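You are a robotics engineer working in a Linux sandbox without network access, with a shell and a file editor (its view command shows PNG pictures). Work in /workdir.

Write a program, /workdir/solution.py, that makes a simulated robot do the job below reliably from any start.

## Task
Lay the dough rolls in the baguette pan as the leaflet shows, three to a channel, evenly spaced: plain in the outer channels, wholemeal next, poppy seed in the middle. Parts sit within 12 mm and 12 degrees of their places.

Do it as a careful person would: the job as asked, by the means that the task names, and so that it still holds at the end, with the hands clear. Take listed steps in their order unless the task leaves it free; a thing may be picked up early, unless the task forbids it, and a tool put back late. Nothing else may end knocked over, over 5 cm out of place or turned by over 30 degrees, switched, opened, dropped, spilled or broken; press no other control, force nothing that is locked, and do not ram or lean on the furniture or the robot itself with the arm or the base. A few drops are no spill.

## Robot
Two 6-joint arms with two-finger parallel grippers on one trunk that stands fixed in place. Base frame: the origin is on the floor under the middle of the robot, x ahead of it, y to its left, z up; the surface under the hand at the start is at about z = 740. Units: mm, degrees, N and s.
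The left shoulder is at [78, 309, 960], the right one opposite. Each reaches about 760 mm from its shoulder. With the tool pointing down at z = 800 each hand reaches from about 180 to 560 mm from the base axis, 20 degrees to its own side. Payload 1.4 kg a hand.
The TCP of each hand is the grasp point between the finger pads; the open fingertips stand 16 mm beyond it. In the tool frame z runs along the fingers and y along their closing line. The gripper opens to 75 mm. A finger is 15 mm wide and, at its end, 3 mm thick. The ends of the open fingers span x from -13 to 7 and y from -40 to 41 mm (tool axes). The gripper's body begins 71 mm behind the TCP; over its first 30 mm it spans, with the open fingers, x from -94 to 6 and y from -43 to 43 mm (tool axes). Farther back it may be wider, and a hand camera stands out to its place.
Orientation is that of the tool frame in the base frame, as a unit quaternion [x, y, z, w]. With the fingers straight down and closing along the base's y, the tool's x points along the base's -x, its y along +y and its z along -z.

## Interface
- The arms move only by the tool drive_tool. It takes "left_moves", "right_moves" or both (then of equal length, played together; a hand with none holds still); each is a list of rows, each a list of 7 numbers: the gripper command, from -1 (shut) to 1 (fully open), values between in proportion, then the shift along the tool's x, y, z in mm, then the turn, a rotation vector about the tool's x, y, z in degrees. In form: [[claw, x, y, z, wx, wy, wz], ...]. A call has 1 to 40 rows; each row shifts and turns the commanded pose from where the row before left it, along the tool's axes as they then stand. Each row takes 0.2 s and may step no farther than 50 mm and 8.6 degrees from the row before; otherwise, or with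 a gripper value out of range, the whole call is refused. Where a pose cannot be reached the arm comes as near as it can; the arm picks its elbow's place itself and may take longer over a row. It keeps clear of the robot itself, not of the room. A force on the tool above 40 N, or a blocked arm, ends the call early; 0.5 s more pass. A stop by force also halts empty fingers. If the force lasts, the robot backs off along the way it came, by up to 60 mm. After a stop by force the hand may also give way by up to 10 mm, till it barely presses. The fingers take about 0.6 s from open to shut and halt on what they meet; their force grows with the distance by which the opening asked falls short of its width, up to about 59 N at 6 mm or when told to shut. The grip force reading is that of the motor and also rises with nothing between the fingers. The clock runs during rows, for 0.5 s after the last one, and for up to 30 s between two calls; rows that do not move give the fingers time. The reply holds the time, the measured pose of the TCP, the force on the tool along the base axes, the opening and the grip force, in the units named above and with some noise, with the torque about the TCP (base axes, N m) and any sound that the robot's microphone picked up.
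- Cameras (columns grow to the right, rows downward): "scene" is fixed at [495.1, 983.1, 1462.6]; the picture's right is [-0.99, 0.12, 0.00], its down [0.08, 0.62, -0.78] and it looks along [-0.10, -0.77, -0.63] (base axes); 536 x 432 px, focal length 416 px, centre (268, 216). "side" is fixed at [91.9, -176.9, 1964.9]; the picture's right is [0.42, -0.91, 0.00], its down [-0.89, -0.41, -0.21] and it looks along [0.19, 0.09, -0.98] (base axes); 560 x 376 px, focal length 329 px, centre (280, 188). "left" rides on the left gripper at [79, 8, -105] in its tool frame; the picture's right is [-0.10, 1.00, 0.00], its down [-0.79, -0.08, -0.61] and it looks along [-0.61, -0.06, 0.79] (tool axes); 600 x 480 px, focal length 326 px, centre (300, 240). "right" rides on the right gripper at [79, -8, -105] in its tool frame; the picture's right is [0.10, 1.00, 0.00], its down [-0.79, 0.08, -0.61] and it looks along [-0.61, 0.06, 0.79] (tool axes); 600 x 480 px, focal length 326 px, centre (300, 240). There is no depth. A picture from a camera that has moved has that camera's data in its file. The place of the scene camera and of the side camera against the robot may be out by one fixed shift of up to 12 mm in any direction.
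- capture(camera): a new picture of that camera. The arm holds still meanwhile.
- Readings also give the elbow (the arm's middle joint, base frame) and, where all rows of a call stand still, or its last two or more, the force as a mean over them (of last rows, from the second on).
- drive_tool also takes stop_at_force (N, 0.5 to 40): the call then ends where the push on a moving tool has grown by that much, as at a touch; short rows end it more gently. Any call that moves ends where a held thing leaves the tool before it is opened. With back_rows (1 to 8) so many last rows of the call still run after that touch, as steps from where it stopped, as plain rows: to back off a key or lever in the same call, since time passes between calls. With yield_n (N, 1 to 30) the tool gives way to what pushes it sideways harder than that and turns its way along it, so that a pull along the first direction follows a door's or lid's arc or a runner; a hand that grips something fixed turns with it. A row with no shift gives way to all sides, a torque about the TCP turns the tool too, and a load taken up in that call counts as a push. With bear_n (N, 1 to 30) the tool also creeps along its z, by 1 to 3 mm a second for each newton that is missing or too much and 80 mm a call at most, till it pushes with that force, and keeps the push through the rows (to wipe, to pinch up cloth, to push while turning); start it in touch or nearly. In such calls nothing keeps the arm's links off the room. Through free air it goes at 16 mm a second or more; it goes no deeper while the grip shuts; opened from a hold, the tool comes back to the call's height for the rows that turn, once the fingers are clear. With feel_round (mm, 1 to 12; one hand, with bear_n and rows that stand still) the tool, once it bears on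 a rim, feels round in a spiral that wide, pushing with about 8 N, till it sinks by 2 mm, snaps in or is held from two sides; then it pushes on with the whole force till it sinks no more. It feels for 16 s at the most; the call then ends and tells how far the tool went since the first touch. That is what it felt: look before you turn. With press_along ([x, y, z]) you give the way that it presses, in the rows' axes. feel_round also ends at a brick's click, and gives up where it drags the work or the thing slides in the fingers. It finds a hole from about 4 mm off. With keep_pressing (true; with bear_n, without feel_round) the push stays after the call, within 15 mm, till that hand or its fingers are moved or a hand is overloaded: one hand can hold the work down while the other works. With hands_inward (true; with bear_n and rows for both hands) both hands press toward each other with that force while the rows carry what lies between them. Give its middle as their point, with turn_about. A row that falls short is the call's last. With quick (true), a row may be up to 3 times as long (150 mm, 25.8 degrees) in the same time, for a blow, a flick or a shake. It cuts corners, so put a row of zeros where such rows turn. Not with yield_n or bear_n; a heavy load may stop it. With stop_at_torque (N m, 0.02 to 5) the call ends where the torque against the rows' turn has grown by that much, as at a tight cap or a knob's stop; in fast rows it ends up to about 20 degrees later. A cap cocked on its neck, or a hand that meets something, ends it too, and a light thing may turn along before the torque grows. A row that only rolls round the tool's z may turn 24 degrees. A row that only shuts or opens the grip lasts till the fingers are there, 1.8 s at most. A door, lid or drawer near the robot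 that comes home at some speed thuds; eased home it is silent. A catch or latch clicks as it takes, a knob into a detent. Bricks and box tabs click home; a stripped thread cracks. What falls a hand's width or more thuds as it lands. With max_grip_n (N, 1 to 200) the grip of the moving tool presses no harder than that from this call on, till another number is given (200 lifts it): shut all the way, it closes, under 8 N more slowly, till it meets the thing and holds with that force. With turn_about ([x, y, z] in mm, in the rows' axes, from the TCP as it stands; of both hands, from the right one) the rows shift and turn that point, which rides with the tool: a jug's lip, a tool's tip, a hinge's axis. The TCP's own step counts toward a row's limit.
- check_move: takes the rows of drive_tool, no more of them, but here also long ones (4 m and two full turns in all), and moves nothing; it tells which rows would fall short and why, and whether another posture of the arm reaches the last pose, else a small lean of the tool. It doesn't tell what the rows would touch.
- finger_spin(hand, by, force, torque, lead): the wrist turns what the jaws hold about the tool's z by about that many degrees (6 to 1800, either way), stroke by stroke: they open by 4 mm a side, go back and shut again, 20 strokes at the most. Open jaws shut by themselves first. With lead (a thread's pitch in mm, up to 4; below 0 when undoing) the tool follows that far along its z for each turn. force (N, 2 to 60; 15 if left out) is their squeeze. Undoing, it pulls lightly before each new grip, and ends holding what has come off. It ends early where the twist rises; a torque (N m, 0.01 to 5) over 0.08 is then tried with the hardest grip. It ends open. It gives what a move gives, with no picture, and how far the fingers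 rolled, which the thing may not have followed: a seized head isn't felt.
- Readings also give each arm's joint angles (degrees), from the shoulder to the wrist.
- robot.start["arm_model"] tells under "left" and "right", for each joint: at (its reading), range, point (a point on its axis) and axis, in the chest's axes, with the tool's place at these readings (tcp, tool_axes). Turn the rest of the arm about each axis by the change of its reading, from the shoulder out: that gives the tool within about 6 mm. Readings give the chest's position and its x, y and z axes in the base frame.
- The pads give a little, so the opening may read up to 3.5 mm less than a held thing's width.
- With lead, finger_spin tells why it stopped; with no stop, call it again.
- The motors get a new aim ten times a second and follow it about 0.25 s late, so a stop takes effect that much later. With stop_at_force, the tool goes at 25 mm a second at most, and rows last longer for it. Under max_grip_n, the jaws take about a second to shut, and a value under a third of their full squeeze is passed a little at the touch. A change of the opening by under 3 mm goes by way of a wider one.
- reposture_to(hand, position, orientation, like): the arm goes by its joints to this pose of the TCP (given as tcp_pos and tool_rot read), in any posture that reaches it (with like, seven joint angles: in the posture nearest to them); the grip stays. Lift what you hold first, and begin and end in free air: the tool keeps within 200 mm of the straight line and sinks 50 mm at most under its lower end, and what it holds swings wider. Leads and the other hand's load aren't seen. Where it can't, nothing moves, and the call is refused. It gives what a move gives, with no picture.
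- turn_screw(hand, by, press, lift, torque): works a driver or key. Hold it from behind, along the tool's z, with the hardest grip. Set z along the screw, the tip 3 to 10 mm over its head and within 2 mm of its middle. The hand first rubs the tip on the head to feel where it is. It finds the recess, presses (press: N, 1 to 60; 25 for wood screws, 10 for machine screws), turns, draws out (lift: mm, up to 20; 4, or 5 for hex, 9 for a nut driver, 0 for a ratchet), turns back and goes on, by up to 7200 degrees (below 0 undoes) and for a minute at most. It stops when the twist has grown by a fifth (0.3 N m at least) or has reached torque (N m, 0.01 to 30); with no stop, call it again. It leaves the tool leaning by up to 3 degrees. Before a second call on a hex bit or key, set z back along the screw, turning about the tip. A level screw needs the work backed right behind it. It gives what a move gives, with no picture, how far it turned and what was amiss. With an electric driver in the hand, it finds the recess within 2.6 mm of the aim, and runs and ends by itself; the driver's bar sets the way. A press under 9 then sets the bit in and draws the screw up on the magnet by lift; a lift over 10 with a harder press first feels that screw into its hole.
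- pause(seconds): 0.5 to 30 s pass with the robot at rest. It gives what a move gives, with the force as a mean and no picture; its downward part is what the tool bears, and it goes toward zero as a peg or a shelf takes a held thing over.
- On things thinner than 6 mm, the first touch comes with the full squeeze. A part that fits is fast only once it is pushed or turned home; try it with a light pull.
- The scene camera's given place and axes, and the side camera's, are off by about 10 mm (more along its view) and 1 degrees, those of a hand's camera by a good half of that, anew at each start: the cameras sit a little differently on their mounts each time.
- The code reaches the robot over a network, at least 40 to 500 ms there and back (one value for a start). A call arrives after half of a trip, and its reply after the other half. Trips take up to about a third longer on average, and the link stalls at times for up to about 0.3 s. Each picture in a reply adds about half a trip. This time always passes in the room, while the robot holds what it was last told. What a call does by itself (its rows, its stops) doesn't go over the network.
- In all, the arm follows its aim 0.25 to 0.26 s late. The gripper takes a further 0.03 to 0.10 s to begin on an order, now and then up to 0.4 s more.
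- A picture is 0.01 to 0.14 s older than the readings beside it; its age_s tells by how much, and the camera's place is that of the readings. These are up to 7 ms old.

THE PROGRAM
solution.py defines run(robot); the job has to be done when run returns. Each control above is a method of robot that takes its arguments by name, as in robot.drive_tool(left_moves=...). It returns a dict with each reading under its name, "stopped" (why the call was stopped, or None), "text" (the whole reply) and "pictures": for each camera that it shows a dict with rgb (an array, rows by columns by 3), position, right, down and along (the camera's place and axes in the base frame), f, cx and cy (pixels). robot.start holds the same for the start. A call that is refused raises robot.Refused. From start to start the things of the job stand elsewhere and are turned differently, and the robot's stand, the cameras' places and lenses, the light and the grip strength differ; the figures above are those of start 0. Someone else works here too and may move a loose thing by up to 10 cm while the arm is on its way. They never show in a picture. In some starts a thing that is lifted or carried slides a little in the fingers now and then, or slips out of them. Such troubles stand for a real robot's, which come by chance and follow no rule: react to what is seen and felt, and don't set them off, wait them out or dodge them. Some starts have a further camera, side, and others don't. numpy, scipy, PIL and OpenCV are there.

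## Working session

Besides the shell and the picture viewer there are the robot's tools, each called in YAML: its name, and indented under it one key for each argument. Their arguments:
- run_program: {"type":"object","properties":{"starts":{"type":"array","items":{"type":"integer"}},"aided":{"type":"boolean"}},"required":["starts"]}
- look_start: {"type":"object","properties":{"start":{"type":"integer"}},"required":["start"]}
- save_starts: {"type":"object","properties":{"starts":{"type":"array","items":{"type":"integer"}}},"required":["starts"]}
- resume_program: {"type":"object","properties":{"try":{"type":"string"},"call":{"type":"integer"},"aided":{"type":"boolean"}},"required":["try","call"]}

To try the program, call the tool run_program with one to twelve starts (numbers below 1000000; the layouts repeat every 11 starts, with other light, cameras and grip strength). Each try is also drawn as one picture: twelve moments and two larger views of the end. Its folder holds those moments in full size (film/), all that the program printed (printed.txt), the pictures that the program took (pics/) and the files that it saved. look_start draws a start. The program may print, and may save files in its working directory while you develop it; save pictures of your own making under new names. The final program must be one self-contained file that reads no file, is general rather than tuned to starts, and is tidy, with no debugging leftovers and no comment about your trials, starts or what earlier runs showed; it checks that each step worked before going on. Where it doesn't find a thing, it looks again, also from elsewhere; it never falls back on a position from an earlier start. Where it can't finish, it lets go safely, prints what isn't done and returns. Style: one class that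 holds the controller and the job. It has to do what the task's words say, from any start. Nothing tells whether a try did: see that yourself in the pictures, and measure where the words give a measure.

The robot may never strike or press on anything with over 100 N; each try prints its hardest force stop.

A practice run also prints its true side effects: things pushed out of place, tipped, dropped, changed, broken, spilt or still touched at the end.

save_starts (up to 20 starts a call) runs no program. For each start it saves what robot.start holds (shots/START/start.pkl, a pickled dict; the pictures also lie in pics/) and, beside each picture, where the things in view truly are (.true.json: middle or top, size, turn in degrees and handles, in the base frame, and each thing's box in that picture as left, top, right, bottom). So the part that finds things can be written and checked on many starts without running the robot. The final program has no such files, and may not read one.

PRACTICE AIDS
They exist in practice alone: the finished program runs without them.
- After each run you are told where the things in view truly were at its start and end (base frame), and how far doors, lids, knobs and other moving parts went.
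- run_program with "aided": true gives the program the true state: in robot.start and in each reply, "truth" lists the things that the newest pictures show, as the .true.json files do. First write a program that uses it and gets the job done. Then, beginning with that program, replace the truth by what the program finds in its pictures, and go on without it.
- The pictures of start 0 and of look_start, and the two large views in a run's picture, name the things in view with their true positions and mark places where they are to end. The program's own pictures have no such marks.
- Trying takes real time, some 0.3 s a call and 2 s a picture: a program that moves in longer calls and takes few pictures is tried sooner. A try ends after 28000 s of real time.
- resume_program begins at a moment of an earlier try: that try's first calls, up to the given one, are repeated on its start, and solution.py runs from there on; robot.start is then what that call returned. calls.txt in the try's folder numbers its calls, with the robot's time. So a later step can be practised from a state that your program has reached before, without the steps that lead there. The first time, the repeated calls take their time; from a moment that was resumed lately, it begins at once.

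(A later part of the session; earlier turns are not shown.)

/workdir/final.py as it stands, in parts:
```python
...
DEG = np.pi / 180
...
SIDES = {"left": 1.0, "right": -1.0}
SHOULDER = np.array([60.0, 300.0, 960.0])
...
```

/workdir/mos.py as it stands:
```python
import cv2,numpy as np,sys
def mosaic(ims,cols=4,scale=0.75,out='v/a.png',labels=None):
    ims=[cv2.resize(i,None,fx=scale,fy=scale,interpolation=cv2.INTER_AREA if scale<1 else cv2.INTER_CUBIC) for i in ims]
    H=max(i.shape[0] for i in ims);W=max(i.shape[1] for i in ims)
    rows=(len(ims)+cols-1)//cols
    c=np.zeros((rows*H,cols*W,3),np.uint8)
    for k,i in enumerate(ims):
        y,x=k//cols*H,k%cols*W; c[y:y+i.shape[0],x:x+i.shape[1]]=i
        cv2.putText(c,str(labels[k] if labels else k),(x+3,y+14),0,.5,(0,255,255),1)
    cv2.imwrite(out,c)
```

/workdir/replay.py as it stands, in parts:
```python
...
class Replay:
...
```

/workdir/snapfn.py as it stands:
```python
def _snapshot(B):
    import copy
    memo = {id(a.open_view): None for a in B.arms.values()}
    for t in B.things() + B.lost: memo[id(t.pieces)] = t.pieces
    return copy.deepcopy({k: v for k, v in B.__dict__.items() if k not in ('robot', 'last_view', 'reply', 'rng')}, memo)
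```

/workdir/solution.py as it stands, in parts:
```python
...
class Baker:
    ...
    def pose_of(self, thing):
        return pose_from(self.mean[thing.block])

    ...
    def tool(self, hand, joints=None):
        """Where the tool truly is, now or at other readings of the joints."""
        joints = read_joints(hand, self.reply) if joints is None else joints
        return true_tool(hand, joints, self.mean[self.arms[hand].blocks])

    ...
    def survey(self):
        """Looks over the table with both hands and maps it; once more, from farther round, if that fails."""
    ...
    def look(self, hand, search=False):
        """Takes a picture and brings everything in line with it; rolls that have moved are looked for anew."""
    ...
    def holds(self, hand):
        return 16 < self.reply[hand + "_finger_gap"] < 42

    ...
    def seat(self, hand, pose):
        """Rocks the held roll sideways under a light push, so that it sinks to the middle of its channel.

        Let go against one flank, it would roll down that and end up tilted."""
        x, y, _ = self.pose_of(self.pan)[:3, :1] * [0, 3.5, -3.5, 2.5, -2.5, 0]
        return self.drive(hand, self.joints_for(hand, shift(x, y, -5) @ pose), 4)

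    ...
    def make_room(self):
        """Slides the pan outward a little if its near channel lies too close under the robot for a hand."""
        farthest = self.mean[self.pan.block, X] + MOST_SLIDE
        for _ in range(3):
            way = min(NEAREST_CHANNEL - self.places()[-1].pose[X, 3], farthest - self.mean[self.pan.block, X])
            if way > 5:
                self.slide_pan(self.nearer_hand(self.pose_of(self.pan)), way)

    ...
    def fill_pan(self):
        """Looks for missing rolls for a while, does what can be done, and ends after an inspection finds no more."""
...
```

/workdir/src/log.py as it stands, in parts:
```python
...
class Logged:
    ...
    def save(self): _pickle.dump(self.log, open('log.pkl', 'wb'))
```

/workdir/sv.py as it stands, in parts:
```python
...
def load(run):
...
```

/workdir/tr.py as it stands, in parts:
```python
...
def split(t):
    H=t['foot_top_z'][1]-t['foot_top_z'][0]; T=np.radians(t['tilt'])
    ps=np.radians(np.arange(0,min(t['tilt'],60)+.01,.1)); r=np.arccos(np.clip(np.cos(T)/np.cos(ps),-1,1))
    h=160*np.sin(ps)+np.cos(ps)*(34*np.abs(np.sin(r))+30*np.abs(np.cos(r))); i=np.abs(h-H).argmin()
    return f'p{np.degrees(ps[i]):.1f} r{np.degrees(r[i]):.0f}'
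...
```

```bash
cd /workdir && cat > sq2.py <<'E'
import sys,glob,re,pickle,numpy as np
num=lambda s:[float(x) for x in re.findall(r'-?\d+\.?\d*',s)]
rows=[]
for run in sorted(sum((glob.glob(f'runs/{a}*') for a in sys.argv[1:]),[])):
    T=open(run+'/trace.txt').read().split('\n'); blocks=[]; pan=None
    for l in T:
        if ' map pan' in l: pan=num(l.split('true')[1])[0]
        if ' slid ' in l and 'baguette' in l: pan=num(l.split('baguette pan')[1])[0]
        if 'PLAN' in l or 'STUDY' in l or ' seek' in l: blocks.append([l,pan])
        elif blocks: blocks[-1].append(l)
    for b in blocks:
        pan=b.pop(1)
        g=lambda tag:[num(l.split(tag+' T')[1]) for l in b if tag+' T' in l]
        if not g('seat1') or not g('back'): continue
        s0,s1,bk=g('seat0')[-1],g('seat1')[-1],g('back')[-1]
        if s0[0]>30: continue
        eases=[num(l.split('miss')[1]) for l in b if ' ease ' in l]; depth=float(re.search(r'depth([-\d.]+)',b[0]).group(1))
        off=lambda x:(x-pan+39)%78-39
        rows.append((depth,eases[0][2],eases[-1][6],eases[-1][7],s0[0],s1[0],bk[0],s0[3]-761,s1[3]-761,off(s0[1]),off(s1[1]),off(bk[1]),s1[6]-s1[3],s1[7],s1[9],int(run[5:8]),int(run.split('start')[1]),int(re.search(r'c(\d+)',b[0]).group(1))))
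A=np.array(rows); np.set_printoptions(precision=1,suppress=True,linewidth=200); np.save('sq2.npy',A)
names='depth mz lean pitch T0 T1 Tend z0 z1 x0 x1 xend tool-roll Fx Fz'.split()
print(len(A))
for z in sorted(set(A[:,8])):
    S=A[A[:,8]==z]; print('z1',z,len(S),'T0 %.1f T1 %.1f Tend %.1f'%tuple(S[:,4:7].mean(0)),'>=10:',(S[:,6]>=10).sum(),'max',S[:,6].max(),'depth %.1f'%S[:,0].mean(),'|x1| %.1f'%np.abs(S[:,10]).mean())
for t in sorted(set(A[:,4])):
    S=A[A[:,4]==t]; print('T0',t,len(S),'T1 %.1f Tend %.1f'%tuple(S[:,5:7].mean(0)),'>=10:',(S[:,6]>=10).sum(),'max',S[:,6].max())
for lo,hi in ((0,1),(1,3),(3,5),(5,20)):
    S=A[(abs(A[:,2])>=lo)&(abs(A[:,2])<hi)]; print('lean',lo,hi,len(S),'T0 %.1f T1 %.1f Tend %.1f'%tuple(S[:,4:7].mean(0)),'>=10:',(S[:,6]>=10).sum())
print(names); print(A[A[:,6]>=8])
E
python3 sq2.py 033 034 035 036 037
```

```text
309
z1 0.0 259 T0 2.4 T1 3.3 Tend 3.8 >=10: 6 max 13.0 depth -0.9 |x1| 1.0
z1 1.0 42 T0 2.3 T1 2.3 Tend 5.0 >=10: 2 max 11.0 depth -0.7 |x1| 0.5
z1 2.0 3 T0 2.3 T1 2.7 Tend 9.7 >=10: 1 max 14.0 depth 0.5 |x1| 1.0
z1 3.0 5 T0 2.4 T1 2.2 Tend 8.6 >=10: 3 max 13.0 depth 0.7 |x1| 0.2
T0 0.0 21 T1 1.6 Tend 2.4 >=10: 0 max 3.0
T0 1.0 92 T1 1.8 Tend 2.9 >=10: 1 max 13.0
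T0 2.0 69 T1 2.8 Tend 3.6 >=10: 2 max 10.0
T0 3.0 59 T1 3.7 Tend 4.7 >=10: 2 max 14.0
T0 4.0 42 T1 4.6 Tend 5.4 >=10: 2 max 11.0
T0 5.0 15 T1 5.8 Tend 6.3 >=10: 1 max 12.0
T0 6.0 6 T1 7.2 Tend 9.8 >=10: 2 max 13.0
T0 7.0 3 T1 7.7 Tend 9.0 >=10: 1 max 11.0
T0 8.0 1 T1 8.0 Tend 8.0 >=10: 0 max 8.0
T0 11.0 1 T1 11.0 Tend 11.0 >=10: 1 max 11.0
lean 0 1 178 T0 2.1 T1 2.9 Tend 3.7 >=10: 3
lean 1 3 61 T0 2.7 T1 3.4 Tend 4.4 >=10: 2
lean 3 5 47 T0 2.4 T1 3.5 Tend 4.7 >=10: 6
lean 5 20 23 T0 3.0 T1 3.4 Tend 4.9 >=10: 1
['depth', 'mz', 'lean', 'pitch', 'T0', 'T1', 'Tend', 'z0', 'z1', 'x0', 'x1', 'xend', 'tool-roll', 'Fx', 'Fz']
[[ -1.2   1.4   2.    8.    6.    6.   10.    0.    0.    1.    1.    1.   15.5  -7.7   2.4  33.    0.   29. ]
 [ -1.2   7.9   2.    2.    4.    4.    8.    1.    1.    0.    0.   -1.   10.5  -5.8   2.5  33.    0.  511. ]
 [ -1.2  -1.2   3.    8.    2.    9.   10.    0.    0.   -1.    0.   -1.    9.6  -3.7   7.3  33.    2.  399. ]
 [ -1.2  -1.1   0.    0.    6.    6.    9.    2.    1.    0.    0.   -1.   11.9  -7.    1.4  33.    4.   28. ]
 [ -1.2  -0.4   6.    1.    1.    2.    9.    1.    0.    0.    1.    1.   12.5  -2.8   6.1  33.    4.  428. ]
 [ -1.2  -0.3   2.    8.    5.    5.    8.    1.    1.    0.    0.    1.   12.1  -5.6   3.1  33.    7.  219. ]
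 [  1.8  -0.8  -2.    5.    2.    1.   10.    3.    3.    0.    0.    1.    8.   -6.2   3.1  33.    7.  417. ]
 [ -1.2   0.6   0.    0.    6.   10.   13.    0.    0.    0.   -1.    0.   10.5  -3.5   3.1  33.    7.  437. ]
 [  0.3  -1.8   3.    0.    5.    9.   12.    0.    0.   -2.   -1.    0.    8.1  -2.8   5.9  33.    7.  501. ]
 [  1.   -1.1  -2.    0.    2.    8.    9.    0.    0.   -1.   -1.   -1.    8.6  -3.6   3.4  35.    5.  606. ]
 [ -1.2  -0.3   3.   24.    4.    5.   10.    2.    3.   -1.    0.    1.    6.8  -8.5   1.9  35.    7.   70. ]
 [ -0.5  -3.1   0.   -0.    3.    6.    8.    0.    0.   -1.    0.   -1.    8.2  -3.    7.5  35.    7.  413. ]
 [  2.4  -0.9   3.   -0.    4.    7.   11.    2.    1.    2.    1.   -1.   11.   -1.4   4.1  35.    7.  676. ]
 [ -0.5  -6.3  -2.  -15.    2.    2.    8.    2.    2.    1.    1.   -1.    6.8  -6.5   2.8  36.   34.  161. ]
 [ -1.2   0.4  -0.   -1.    6.    6.    9.    1.    0.   -2.   -1.   -1.   16.   -4.    1.8  36.   34.  292. ]
 [  1.   -1.9  -0.    0.    4.    8.    9.    1.    0.    0.    0.    0.    9.4  -3.9   4.8  36.   34.  464. ]
 [ -1.2  -4.6   3.   16.    1.    1.   13.    3.    3.   -1.   -1.    1.    6.1  -7.7   1.3  37.   18.   45. ]
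 [ -1.2  -1.3  -0.   -0.    4.    7.    8.    1.    0.   -1.   -1.   -1.    9.8  -3.8   7.4  37.   18.  337. ]
 [ -1.2  -1.2   0.  -16.    8.    8.    8.    1.    0.    1.    1.    1.   13.7  -6.5   1.9  37.   39.  224. ]
 [  0.2   0.4  -2.   -0.    6.    9.    9.    0.    0.   -1.   -1.   -1.   11.1  -2.    4.3  37.   39.  610. ]
 [  0.2  -0.3   4.   -8.    3.    8.   10.    1.    0.   -1.   -1.   -1.   10.7  -4.    7.5  37.   40.  481. ]
 [ -1.6   4.1  -0.    3.   11.   11.   11.    4.    0.   -1.    1.    1.   10.5  -4.6   1.5  37.   40.  566. ]
 [ -1.2  -0.5  -0.   -7.    7.    8.    9.    0.    0.    0.   -1.   -1.   14.2  -7.5   1.6  37.   43.  175. ]
 [  1.   -0.7   0.   -3.    7.    8.   11.    1.    1.   -1.   -1.   -2.    8.2  -4.8   3.8  37.   43.  753. ]
 [  3.2  -0.7  -7.  -24.    3.    4.   14.    3.    2.    0.    2.    0.    7.3  -7.8   1.4  37.   47.  283. ]
 [ -0.5   0.3  -0.   -8.    4.    8.    8.    1.    0.   -3.   -1.   -1.   10.7  -3.    5.3  37.   47.  598. ]
 [  0.2  -0.9   9.   -7.    6.    6.    9.    1.    0.    1.    1.    0.   11.8  -3.3   4.5  37.   47.  781. ]]
```

```bash
cd /workdir && python3 - <<'E'
s=open('sq2.py').read()
s=s.replace("int(re.search(r'c(\\d+)',b[0]).group(1))))","int(re.search(r'c(\\d+)',b[0]).group(1)),round((pan-s1[1])/78)+2,s0[6]-s0[3],s0[6]-s1[6],s0[9],s1[1],s1[2]))")
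s=s[:s.index("for z in sorted")]+'''
for ch in range(5):
    S=A[A[:,18]==ch]; d=S[:,5]-S[:,4]; print('ch',ch,len(S),'T0 %.1f T1 %.1f Tend %.1f'%tuple(S[:,4:7].mean(0)),'dT>=3:',(d>=3).sum(),'z0 %.1f z1 %.1f'%tuple(S[:,7:9].mean(0)),'Fz0 %.1f Fz1 %.1f'%(S[:,21].mean(),S[:,14].mean()),'sink %.1f'%S[:,20].mean(),'pushed in %.1f'%(S[:,19]-S[:,12]).mean(),'hold0 %.1f'%S[:,19].mean())
P=A[:,19]-A[:,12]
for lo,hi in ((-9,0),(0,.7),(.7,1.4),(1.4,2.2),(2.2,3),(3,9)):
    S=A[(P>=lo)&(P<hi)]; d=S[:,5]-S[:,4]; print('pushed',lo,hi,len(S),'T0 %.1f T1 %.1f Tend %.1f'%tuple(S[:,4:7].mean(0)),'dT>=3:',(d>=3).sum(),'Fz %.1f'%S[:,14].mean())
for lo,hi in ((0,8),(8,9),(9,10),(10,11),(11,12),(12,13),(13,14),(14,16),(16,22)):
    S=A[(A[:,12]>=lo)&(A[:,12]<hi)]; d=S[:,5]-S[:,4]; print('hold',lo,hi,len(S),'T0 %.1f T1 %.1f Tend %.1f'%tuple(S[:,4:7].mean(0)),'dT>=3:',(d>=3).sum(),'z1 %.1f'%S[:,8].mean(),'Tend>=9',(S[:,6]>=9).sum())
for x in range(-4,5):
    S=A[A[:,9]==x]
    if len(S): print('x0',x,len(S),'T0 %.1f T1 %.1f Tend %.1f'%tuple(S[:,4:7].mean(0)))
'''
open('sq3.py','w').write(s)
E
python3 sq3.py 033 034 035 036 037; python3 - <<'E'
import pickle
L=pickle.load(open('/workdir/runs/037_start40/log.pkl','rb'))
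for c in range(474,481):
    n,k,r=L[c]; print(c,n,r.get('stopped'),r.get('right_finger_gap'),r.get('right_gripper_force'),r.get('right_tcp_pos'),[ (t['centre'],t['tilt']) for t in r.get('truth',[]) if abs(t['centre'][0]-302)<15 and abs(t['centre'][1]-90)<20])
E
```

```text
309
ch 0 63 T0 2.3 T1 2.9 Tend 3.8 dT>=3: 0 z0 1.1 z1 0.3 Fz0 1.0 Fz1 2.0 sink 1.4 pushed in 0.6 hold0 12.6
ch 1 64 T0 2.2 T1 2.8 Tend 3.6 dT>=3: 1 z0 0.7 z1 0.2 Fz0 1.9 Fz1 2.6 sink 0.8 pushed in 0.3 hold0 13.0
ch 2 64 T0 2.2 T1 2.7 Tend 3.8 dT>=3: 0 z0 1.2 z1 0.2 Fz0 1.5 Fz1 3.2 sink 1.1 pushed in 0.2 hold0 13.4
ch 3 58 T0 2.7 T1 3.6 Tend 4.5 dT>=3: 7 z0 0.8 z1 0.2 Fz0 1.7 Fz1 3.9 sink 1.1 pushed in 0.5 hold0 12.7
ch 4 60 T0 2.4 T1 3.8 Tend 4.8 dT>=3: 12 z0 0.8 z1 0.2 Fz0 1.9 Fz1 4.6 sink 1.2 pushed in 0.6 hold0 13.3
pushed -9 0 80 T0 2.0 T1 2.6 Tend 3.8 dT>=3: 2 Fz 2.9
pushed 0 0.7 145 T0 2.4 T1 3.0 Tend 3.9 dT>=3: 2 Fz 3.3
pushed 0.7 1.4 52 T0 2.3 T1 3.3 Tend 4.1 dT>=3: 6 Fz 3.5
pushed 1.4 2.2 23 T0 2.9 T1 3.7 Tend 4.6 dT>=3: 3 Fz 3.0
pushed 2.2 3 7 T0 3.1 T1 7.3 Tend 8.1 dT>=3: 5 Fz 5.3
pushed 3 9 2 T0 5.5 T1 9.5 Tend 12.5 dT>=3: 2 Fz 4.5
hold 0 8 8 T0 2.2 T1 2.5 Tend 8.1 dT>=3: 0 z1 2.2 Tend>=9 3
hold 8 9 10 T0 2.8 T1 4.4 Tend 7.8 dT>=3: 3 z1 0.7 Tend>=9 4
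hold 9 10 8 T0 3.0 T1 4.8 Tend 5.6 dT>=3: 3 z1 0.2 Tend>=9 2
hold 10 11 28 T0 2.7 T1 3.9 Tend 5.2 dT>=3: 4 z1 0.4 Tend>=9 3
hold 11 12 48 T0 2.3 T1 3.4 Tend 4.2 dT>=3: 5 z1 0.2 Tend>=9 4
hold 12 13 64 T0 2.1 T1 2.6 Tend 3.3 dT>=3: 1 z1 0.1 Tend>=9 1
hold 13 14 60 T0 2.3 T1 3.1 Tend 3.6 dT>=3: 1 z1 0.1 Tend>=9 0
hold 14 16 80 T0 2.3 T1 2.9 Tend 3.6 dT>=3: 3 z1 0.1 Tend>=9 2
hold 16 22 3 T0 4.3 T1 4.7 Tend 5.7 dT>=3: 0 z1 0.0 Tend>=9 1
x0 -4 3 T0 2.0 T1 2.7 Tend 3.0
x0 -3 4 T0 2.8 T1 3.5 Tend 3.8
x0 -2 22 T0 2.5 T1 3.4 Tend 4.4
x0 -1 113 T0 2.5 T1 3.4 Tend 4.2
x0 0 105 T0 2.1 T1 2.7 Tend 4.3
x0 1 52 T0 2.4 T1 3.2 Tend 3.6
x0 2 9 T0 1.9 T1 3.3 Tend 3.8
x0 3 1 T0 2.0 T1 2.0 Tend 2.0
474 drive_tool None 33.3 12.2 [299.5, 93.1, 815.9] [([301.0, 88.0, 800.0], 1)]
475 capture None None None None [([301.0, 88.0, 800.0], 1)]
476 drive_tool stopped in row 6 (right hand): the held thing left the tool; the commanded pose is now the measured one 21.2 11.3 [303.2, 98.9, 791.5] [([303.0, 90.0, 761.0], 19)]
477 reposture_to None 20.7 9.7 [303.1, 98.9, 791.7] [([303.0, 90.0, 761.0], 19)]
478 reposture_to None 20.9 9.1 [303.3, 98.7, 791.8] [([303.0, 90.0, 761.0], 19)]
479 drive_tool None 29.5 0.0 [303.2, 96.9, 794.0] [([302.0, 90.0, 761.0], 19)]
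480 drive_tool None 29.5 0.0 [299.9, 84.1, 865.4] [([302.0, 90.0, 761.0], 19)]
```

```bash
cd /workdir && cat replay.py snapfn.py; cat > dr.py <<'E'
from replay import *
exec(open('snapfn.py').read())
run='runs/'+sys.argv[1]; G={}; exec(compile(open(run+'/solution.py').read(),'sol','exec'),G); Bk=G['Baker']; look=Bk.look; S={}; out=[]; last={}
def spy(B,hand,search=False):
    S[len(B.robot.log)]=(_snapshot(B),search); return look(B,hand,search)
Bk.look=spy; br=Bk.best_release; seat=Bk.seat
def br2(B,hand,holds,gap,targets,costs,heights):
    r=br(B,hand,holds,gap,targets,costs,heights)
    if r: last['drop']=(r.pose-targets[r.target]@holds[r.hold])[2,3]; last['target']=targets[r.target]
    return r
def st(B,hand):
    roll=B.arms[hand].held; p=B.tool(hand)@B.pose_of(roll); t=G['_true_roll'](B,p[:3,3])
    return dict(est=p,tool=B.tool(hand),true=t,F=B.reply[hand+'_force'],gap=B.reply[hand+'_finger_gap'],joints=G['read_joints'](hand,B.reply))
def seat2(B,hand,pose):
    a=st(B,hand); c=len(B.robot.log); r=seat(B,hand,pose); out.append(dict(run=run,c=c,hand=hand,drop=last['drop'],target=last['target'],a=a,b=st(B,hand),first=B.arms[hand].first_gap,L=B.robot.log)); return r
Bk.best_release=br2; Bk.seat=seat2
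Bk.run=lambda B:(B.survey() and (B.make_room(),B.fill_pan()))
try: G['run'](Replay(run))
except Done: pass
for o in out:
    L=o.pop('L'); p=o['b']['true']['centre']; r=L[min(o['c']+4,len(L)-1)][2]
    o['end']=min((t for t in r.get('truth',[]) if 'roll' in t['name']),key=lambda t:np.linalg.norm(np.array(t['centre'])-p),default=None)
pickle.dump(S,open(run+'/snaps.pkl','wb')); pickle.dump(out,open(run+'/seats.pkl','wb')); print(run,len(S),len(out))
E
ls -d runs/037* runs/036* runs/035_start7 runs/035_start5 runs/033_start7 | sed 's/runs.//' | OMP_NUM_THREADS=1 timeout 3000 xargs -P2 -n1 python3 dr.py > dr.txt 2>&1 &
sleep 500; cat dr.txt
```

```text
import os,pickle,sys
os.environ['OMP_NUM_THREADS']=os.environ['OPENBLAS_NUM_THREADS']='1'
import cv2
def files(run):
    import glob
    L=pickle.load(open(run+'/log.pkl','rb')); F=sorted((f for f in glob.glob(run+'/pics/*.png') if '/000_' not in f),key=lambda f:int(f.split('/')[-1].split('_')[0]))
    return dict(zip([i for i,l in enumerate(L) if l[0]=='capture'],F))
class Done(BaseException): pass
class Replay:
    replay=True
    class Refused(Exception): pass
    def __init__(s,run,upto=None):
        s.L=pickle.load(open(run+'/log.pkl','rb')); s.start=s.L[0][2]; s.i=0; s.files=files(run); s.upto=upto or len(s.L)-1
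    def __getattr__(s,name):
        def call(**kw):
            if s.i>=s.upto: raise Done()
            s.i+=1; n,k,r=s.L[s.i]
            if n!=name: print('diverged at',s.i); raise Done()
            if 'refused' in r: raise s.Refused(r['refused'])
            for c,p in r.get('pictures',{}).items(): p['rgb']=cv2.imread(s.files[s.i])[...,::-1].copy()
            return r
        return call
def replay(run,upto=None,code=None):
    """Replays a run up to a call with its own code; returns the namespace."""
    G={}; src=open(code or run+'/solution.py').read()
    exec(compile(src,'sol','exec'),G); G['Baker'].run=lambda B:(B.survey() and (B.make_room(),B.fill_pan()))
    try: G['run'](Replay(run,upto))
    except Done: pass
    return G
def _snapshot(B):
    import copy
    memo = {id(a.open_view): None for a in B.arms.values()}
    for t in B.things() + B.lost: memo[id(t.pieces)] = t.pieces
    return copy.deepcopy({k: v for k, v in B.__dict__.items() if k not in ('robot', 'last_view', 'reply', 'rng')}, memo)
Traceback (most recent call last):
  File "/workdir/dr.py", line 22, in <module>
    o['end']=min((t for t in r.get('truth',[]) if 'roll' in t['name']),key=lambda t:np.linalg.norm(np.array(t['centre'])-p),default=None)
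             ~~~^^^^^^^^^^^^^^^^^^^^^^^^^^^^^^^^^^^^^^^^^^^^^^^^^^^^^^^^^^^^^^^^^^^^^^^^^^^^^^^^^^^^^^^^^^^^^^^^^^^^^^^^^^^^^^^^^^^^^^^^^
  File "/workdir/dr.py", line 22, in <lambda>
    o['end']=min((t for t in r.get('truth',[]) if 'roll' in t['name']),key=lambda t:np.linalg.norm(np.array(t['centre'])-p),default=None)
                                                                                    ^^
NameError: name 'np' is not defined. Did you mean: 'p'?
Traceback (most recent call last):
  File "/workdir/dr.py", line 22, in <module>
    o['end']=min((t for t in r.get('truth',[]) if 'roll' in t['name']),key=lambda t:np.linalg.norm(np.array(t['centre'])-p),default=None)
             ~~~^^^^^^^^^^^^^^^^^^^^^^^^^^^^^^^^^^^^^^^^^^^^^^^^^^^^^^^^^^^^^^^^^^^^^^^^^^^^^^^^^^^^^^^^^^^^^^^^^^^^^^^^^^^^^^^^^^^^^^^^^
  File "/workdir/dr.py", line 22, in <lambda>
    o['end']=min((t for t in r.get('truth',[]) if 'roll' in t['name']),key=lambda t:np.linalg.norm(np.array(t['centre'])-p),default=None)
                                                                                    ^^
NameError: name 'np' is not defined. Did you mean: 'p'?
Traceback (most recent call last):
  File "/workdir/dr.py", line 22, in <module>
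    o['end']=min((t for t in r.get('truth',[]) if 'roll' in t['name']),key=lambda t:np.linalg.norm(np.array(t['centre'])-p),default=None)
             ~~~^^^^^^^^^^^^^^^^^^^^^^^^^^^^^^^^^^^^^^^^^^^^^^^^^^^^^^^^^^^^^^^^^^^^^^^^^^^^^^^^^^^^^^^^^^^^^^^^^^^^^^^^^^^^^^^^^^^^^^^^^
  File "/workdir/dr.py", line 22, in <lambda>
    o['end']=min((t for t in r.get('truth',[]) if 'roll' in t['name']),key=lambda t:np.linalg.norm(np.array(t['centre'])-p),default=None)
                                                                                    ^^
NameError: name 'np' is not defined. Did you mean: 'p'?
Traceback (most recent call last):
  File "/workdir/dr.py", line 22, in <module>
    o['end']=min((t for t in r.get('truth',[]) if 'roll' in t['name']),key=lambda t:np.linalg.norm(np.array(t['centre'])-p),default=None)
             ~~~^^^^^^^^^^^^^^^^^^^^^^^^^^^^^^^^^^^^^^^^^^^^^^^^^^^^^^^^^^^^^^^^^^^^^^^^^^^^^^^^^^^^^^^^^^^^^^^^^^^^^^^^^^^^^^^^^^^^^^^^^
  File "/workdir/dr.py", line 22, in <lambda>
    o['end']=min((t for t in r.get('truth',[]) if 'roll' in t['name']),key=lambda t:np.linalg.norm(np.array(t['centre'])-p),default=None)
                                                                                    ^^
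NameError: name 'np' is not defined. Did you mean: 'p'?
Traceback (most recent call last):
  File "/workdir/dr.py", line 22, in <module>
    o['end']=min((t for t in r.get('truth',[]) if 'roll' in t['name']),key=lambda t:np.linalg.norm(np.array(t['centre'])-p),default=None)
             ~~~^^^^^^^^^^^^^^^^^^^^^^^^^^^^^^^^^^^^^^^^^^^^^^^^^^^^^^^^^^^^^^^^^^^^^^^^^^^^^^^^^^^^^^^^^^^^^^^^^^^^^^^^^^^^^^^^^^^^^^^^^
  File "/workdir/dr.py", line 22, in <lambda>
    o['end']=min((t for t in r.get('truth',[]) if 'roll' in t['name']),key=lambda t:np.linalg.norm(np.array(t['centre'])-p),default=None)
                                                                                    ^^
NameError: name 'np' is not defined. Did you mean: 'p'?
Traceback (most recent call last):
  File "/workdir/dr.py", line 22, in <module>
    o['end']=min((t for t in r.get('truth',[]) if 'roll' in t['name']),key=lambda t:np.linalg.norm(np.array(t['centre'])-p),default=None)
             ~~~^^^^^^^^^^^^^^^^^^^^^^^^^^^^^^^^^^^^^^^^^^^^^^^^^^^^^^^^^^^^^^^^^^^^^^^^^^^^^^^^^^^^^^^^^^^^^^^^^^^^^^^^^^^^^^^^^^^^^^^^^
  File "/workdir/dr.py", line 22, in <lambda>
    o['end']=min((t for t in r.get('truth',[]) if 'roll' in t['name']),key=lambda t:np.linalg.norm(np.array(t['centre'])-p),default=None)
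                                                                                    ^^
NameError: name 'np' is not defined. Did you mean: 'p'?
Traceback (most recent call last):
  File "/workdir/dr.py", line 22, in <module>
    o['end']=min((t for t in r.get('truth',[]) if 'roll' in t['name']),key=lambda t:np.linalg.norm(np.array(t['centre'])-p),default=None)
             ~~~^^^^^^^^^^^^^^^^^^^^^^^^^^^^^^^^^^^^^^^^^^^^^^^^^^^^^^^^^^^^^^^^^^^^^^^^^^^^^^^^^^^^^^^^^^^^^^^^^^^^^^^^^^^^^^^^^^^^^^^^^
  File "/workdir/dr.py", line 22, in <lambda>
    o['end']=min((t for t in r.get('truth',[]) if 'roll' in t['name']),key=lambda t:np.linalg.norm(np.array(t['centre'])-p),default=None)
                                                                                    ^^
NameError: name 'np' is not defined. Did you mean: 'p'?
Traceback (most recent call last):
  File "/workdir/dr.py", line 22, in <module>
    o['end']=min((t for t in r.get('truth',[]) if 'roll' in t['name']),key=lambda t:np.linalg.norm(np.array(t['centre'])-p),default=None)
             ~~~^^^^^^^^^^^^^^^^^^^^^^^^^^^^^^^^^^^^^^^^^^^^^^^^^^^^^^^^^^^^^^^^^^^^^^^^^^^^^^^^^^^^^^^^^^^^^^^^^^^^^^^^^^^^^^^^^^^^^^^^^
  File "/workdir/dr.py", line 22, in <lambda>
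    o['end']=min((t for t in r.get('truth',[]) if 'roll' in t['name']),key=lambda t:np.linalg.norm(np.array(t['centre'])-p),default=None)
                                                                                    ^^
NameError: name 'np' is not defined. Did you mean: 'p'?
```

```bash
cd /workdir && pkill xargs; pkill -f dr.py; sed -i '1a import numpy as np' dr.py; ls -d runs/037* runs/036* runs/035_start7 runs/035_start5 runs/033_start7 | sed 's/runs.//' > drl.txt; (cat drl.txt | OMP_NUM_THREADS=1 xargs -P2 -n1 python3 dr.py > dr.txt 2>&1); tail -20 dr.txt
```

```text
Still running in the background as job /tmp/bash_jobs.1000/0e9135342a67 (pid 13593).
```

```bash
cd /workdir; cat dr.txt | tail -20; pgrep -af dr.py; ls runs/*/seats.pkl
```

```text
runs/035_start5 169 15
runs/033_start7 217 15
runs/035_start7 182 15
runs/036_start11 119 15
runs/036_start15 123 15
runs/036_start18 156 14
runs/036_start21 193 15
runs/036_start30 171 15
runs/036_start34 164 15
runs/037_start35 114 15
runs/037_start18 140 15
runs/037_start39 170 15
runs/037_start40 160 15
runs/037_start43 241 15
runs/037_start47 272 15
runs/033_start7/seats.pkl
runs/035_start5/seats.pkl
runs/035_start7/seats.pkl
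runs/036_start11/seats.pkl
runs/036_start15/seats.pkl
runs/036_start18/seats.pkl
runs/036_start21/seats.pkl
runs/036_start30/seats.pkl
runs/036_start34/seats.pkl
runs/037_start18/seats.pkl
runs/037_start35/seats.pkl
runs/037_start39/seats.pkl
runs/037_start40/seats.pkl
runs/037_start43/seats.pkl
runs/037_start47/seats.pkl
```

```bash
cd /workdir && cat > dr2.py <<'E'
exec(open('off.py').read())
R=sum((pickle.load(open(p,'rb')) for p in sorted(glob.glob('runs/*/seats.pkl'))),[])
rows=[]
for o in R:
    a,b=o['a'],o['b']; tg=o['target']
    if not o['end']: continue
    up=lambda s:s['est'][Z,3]-tg[Z,3]
    sh=SHOULDER*[1,SIDES[o['hand']],1]
    sign=np.sign(a['est'][X,Y]) # roll's y along base x
    et=lambda s:np.arcsin(s['est'][X,Z])/DEG
    rows.append((o['drop'],up(a),up(b),a['true']['centre'][2]-761,b['true']['centre'][2]-761,a['true']['tilt'],b['true']['tilt'],o['end']['tilt'],np.linalg.norm((a['tool'][:3,3]-sh)[:2]),a['F'][2],b['F'][2],b['F'][0],et(a),et(b),np.arcsin(a['tool'][X,Z])/DEG,a['gap']-o['first'],b['gap']-a['gap'],a['joints'][2]/DEG,int(o['run'][5:8]),int(o['run'].split('start')[1]),o['c']))
A=np.array(rows); names='drop up0 up1 z0 z1 T0 T1 Tend reach Fz0 Fz1 Fx1 et0 et1 toolx dgap0 dgap1 elbow'.split(); np.save('dr.npy',A)
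print(len(A))
for k,edges in ((0,(-1,.01,.7,1.5,2.2,3,12)),(2,(-9,-2,-1,0,1,1.5,2,3,9)),(8,(150,220,260,300,350,420,500,700)),(16,(-9,-1,-.5,-.25,0,.25,9))):
    for lo,hi in zip(edges,edges[1:]):
        S=A[(A[:,k]>=lo)&(A[:,k]<hi)]
        if len(S): print(names[k],lo,hi,'n',len(S),'z0 %.1f z1 %.1f T0 %.1f T1 %.1f Tend %.1f'%tuple(S[:,3:8].mean(0)),'z1>=2:',(S[:,4]>=2).sum(),'dT>=3:',(S[:,6]-S[:,5]>=3).sum(),'Tend>=9:',(S[:,7]>=9).sum(),'Fz %.1f'%S[:,10].mean(),'up1 %.1f'%S[:,2].mean())
print(names); print(A[(A[:,7]>=9)|(A[:,4]>=2)])
E
python3 dr2.py
```

```text
224
drop -1 0.01 n 211 z0 0.9 z1 0.1 T0 2.4 T1 3.2 Tend 3.9 z1>=2: 0 dT>=3: 17 Tend>=9: 12 Fz 3.1 up1 -1.3
drop 0.01 0.7 n 4 z0 1.5 z1 0.8 T0 2.5 T1 2.8 Tend 6.0 z1>=2: 0 dT>=3: 0 Tend>=9: 0 Fz 3.3 up1 -1.1
drop 0.7 1.5 n 4 z0 1.8 z1 1.5 T0 3.5 T1 4.2 Tend 7.8 z1>=2: 1 dT>=3: 0 Tend>=9: 2 Fz 2.6 up1 -0.3
drop 1.5 2.2 n 2 z0 2.5 z1 2.5 T0 1.5 T1 1.5 Tend 10.5 z1>=2: 2 dT>=3: 0 Tend>=9: 1 Fz 2.0 up1 0.0
drop 2.2 3 n 3 z0 3.0 z1 2.7 T0 2.0 T1 2.0 Tend 10.0 z1>=2: 3 dT>=3: 0 Tend>=9: 2 Fz 2.3 up1 1.8
up1 -9 -2 n 40 z0 1.1 z1 0.1 T0 3.1 T1 4.7 Tend 5.2 z1>=2: 0 dT>=3: 11 Tend>=9: 7 Fz 3.1 up1 -2.5
up1 -2 -1 n 92 z0 1.0 z1 0.1 T0 2.1 T1 2.8 Tend 3.6 z1>=2: 1 dT>=3: 2 Tend>=9: 2 Fz 3.1 up1 -1.5
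up1 -1 0 n 80 z0 0.8 z1 0.2 T0 2.3 T1 2.9 Tend 3.9 z1>=2: 0 dT>=3: 4 Tend>=9: 4 Fz 3.0 up1 -0.7
up1 0 1 n 8 z0 0.9 z1 0.9 T0 3.4 T1 4.0 Tend 5.9 z1>=2: 1 dT>=3: 0 Tend>=9: 2 Fz 2.9 up1 0.3
up1 1 1.5 n 2 z0 2.5 z1 2.5 T0 1.5 T1 1.5 Tend 7.0 z1>=2: 2 dT>=3: 0 Tend>=9: 0 Fz 2.5 up1 1.1
up1 2 3 n 2 z0 3.0 z1 2.5 T0 2.5 T1 2.5 Tend 12.0 z1>=2: 2 dT>=3: 0 Tend>=9: 2 Fz 2.2 up1 2.2
reach 150 220 n 16 z0 0.6 z1 0.1 T0 3.4 T1 5.6 Tend 6.2 z1>=2: 0 dT>=3: 6 Tend>=9: 6 Fz 5.7 up1 -2.1
reach 220 260 n 16 z0 0.7 z1 0.1 T0 3.1 T1 5.0 Tend 5.8 z1>=2: 0 dT>=3: 6 Tend>=9: 1 Fz 5.3 up1 -1.7
reach 260 300 n 20 z0 0.6 z1 0.0 T0 2.5 T1 3.8 Tend 4.0 z1>=2: 0 dT>=3: 3 Tend>=9: 0 Fz 3.6 up1 -1.2
reach 300 350 n 28 z0 1.0 z1 0.1 T0 2.1 T1 2.6 Tend 3.1 z1>=2: 0 dT>=3: 0 Tend>=9: 0 Fz 3.4 up1 -1.2
reach 350 420 n 50 z0 1.4 z1 0.3 T0 2.2 T1 2.6 Tend 4.2 z1>=2: 2 dT>=3: 0 Tend>=9: 4 Fz 2.8 up1 -0.9
reach 420 500 n 58 z0 0.9 z1 0.3 T0 2.3 T1 2.8 Tend 4.0 z1>=2: 3 dT>=3: 2 Tend>=9: 4 Fz 2.2 up1 -1.2
reach 500 700 n 36 z0 1.0 z1 0.2 T0 2.4 T1 3.0 Tend 3.7 z1>=2: 1 dT>=3: 0 Tend>=9: 2 Fz 2.0 up1 -1.3
dgap1 -9 -1 n 2 z0 0.5 z1 0.0 T0 3.0 T1 8.0 Tend 9.0 z1>=2: 0 dT>=3: 2 Tend>=9: 2 Fz 4.1 up1 -2.7
dgap1 -1 -0.5 n 9 z0 0.7 z1 0.0 T0 3.8 T1 6.8 Tend 7.9 z1>=2: 0 dT>=3: 7 Tend>=9: 3 Fz 4.7 up1 -2.5
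dgap1 -0.5 -0.25 n 21 z0 1.0 z1 0.2 T0 2.5 T1 4.2 Tend 5.2 z1>=2: 1 dT>=3: 5 Tend>=9: 3 Fz 3.7 up1 -1.5
dgap1 -0.25 0 n 29 z0 0.9 z1 0.0 T0 2.4 T1 3.2 Tend 3.7 z1>=2: 0 dT>=3: 2 Tend>=9: 0 Fz 3.0 up1 -1.5
dgap1 0 0.25 n 162 z0 1.0 z1 0.3 T0 2.3 T1 2.8 Tend 3.9 z1>=2: 5 dT>=3: 1 Tend>=9: 9 Fz 2.9 up1 -1.1
dgap1 0.25 9 n 1 z0 1.0 z1 0.0 T0 1.0 T1 1.0 Tend 3.0 z1>=2: 0 dT>=3: 0 Tend>=9: 0 Fz 0.9 up1 -0.5
['drop', 'up0', 'up1', 'z0', 'z1', 'T0', 'T1', 'Tend', 'reach', 'Fz0', 'Fz1', 'Fx1', 'et0', 'et1', 'toolx', 'dgap0', 'dgap1', 'elbow']
[[  2.6   2.    2.4   3.    3.    2.    1.   10.  378.1   4.2   3.1  -6.2   0.2   0.3  -1.5   0.    0.   91.8  33.    7.  433. ]
 [  0.   -0.4  -3.5   0.    0.    6.   10.   13.  239.3   3.6   3.1  -3.5   0.4   0.8  -0.4   0.   -0.7 141.9  33.    7.  452. ]
 [  0.   -0.5  -3.9   0.    0.    5.    9.   12.  163.4   5.7   5.9  -2.8  -1.1  -1.   -2.9  -0.2  -0.5 157.4  33.    7.  521. ]
 [  0.   -0.4  -3.    0.    0.    2.    8.    9.  188.4  -0.8   3.4  -3.6  -1.7  -0.9  -2.2   0.   -1.2 155.4  35.    5.  623. ]
 [  1.3   0.2   0.5   2.    3.    4.    5.   10.  474.6   4.4   1.9  -8.5  -1.1  -0.9  -2.6  -0.2   0.   56.2  35.    7.   89. ]
 [  0.    0.5  -0.9   1.    0.    7.    7.    9.  442.5   1.9   2.8  -4.5  -2.   -1.5  -1.6  -0.6   0.   89.7  35.    7.  204. ]
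 [  2.4   2.    1.1   3.    3.    1.    1.    6.  394.7  -1.    2.3  -3.    0.4   0.6  -0.5   0.    0.   84.7  35.    7.  409. ]
 [  0.    1.4  -0.6   2.    1.    4.    7.   11.  433.9   5.1   4.1  -1.4  -1.5  -1.5  -2.6   0.    0.   66.3  35.    7.  695. ]
 [  2.1   1.5   1.2   2.    2.    2.    2.    8.  448.4   1.1   2.8  -6.5   1.2   1.3   1.6   0.    0.   85.   36.   34.  181. ]
 [  0.   -0.4  -0.8   1.    0.    6.    6.    9.  414.2   2.5   1.8  -4.    0.    0.2   0.1  -0.5   0.   82.2  36.   34.  308. ]
 [  0.    0.5  -2.5   1.    0.    4.    8.    9.  213.1   1.5   4.8  -3.9  -0.1   0.5   0.5  -0.7  -1.1 150.2  36.   34.  483. ]
 [  1.6   0.7  -1.1   3.    3.    1.    1.   13.  473.7  -1.8   1.3  -7.7  -1.2  -1.5  -3.    0.   -0.4  60.2  37.   18.   66. ]
 [  0.   -0.7  -3.5   0.    0.    6.    9.    9.  174.1   5.9   4.3  -2.   -1.5  -1.1  -2.    0.1  -0.7 153.1  37.   39.  629. ]
 [  0.    0.5  -3.    1.    0.    3.    8.   10.  165.3   1.5   7.5  -4.   -0.1   0.4  -3.5  -0.1  -0.6 156.5  37.   40.  498. ]
 [  0.    0.9  -2.6   4.    0.   11.   11.   11.  375.    1.1   1.5  -4.6   0.   -0.1   0.1   0.    0.   96.   37.   40.  580. ]
 [  0.    0.6  -0.9   0.    0.    7.    8.    9.  508.9   3.6   1.6  -7.5  -0.6  -0.3  -0.1  -0.2  -0.5  47.9  37.   43.  195. ]
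 [  1.1   0.    0.2   1.    1.    7.    8.   11.  376.2   3.7   3.8  -4.8  -0.3  -0.2   0.4  -0.7   0.  109.2  37.   43.  772. ]
 [  2.7   3.    2.    3.    2.    3.    4.   14.  558.2   0.4   1.4  -7.8   1.3   0.8   5.9  -0.3   0.   50.9  37.   47.  303. ]
 [  0.   -0.6  -1.5   1.    0.    6.    6.    9.  215.3  -1.2   4.5  -3.3  -3.   -2.9  -8.8   0.    0.  137.7  37.   47.  801. ]]
```

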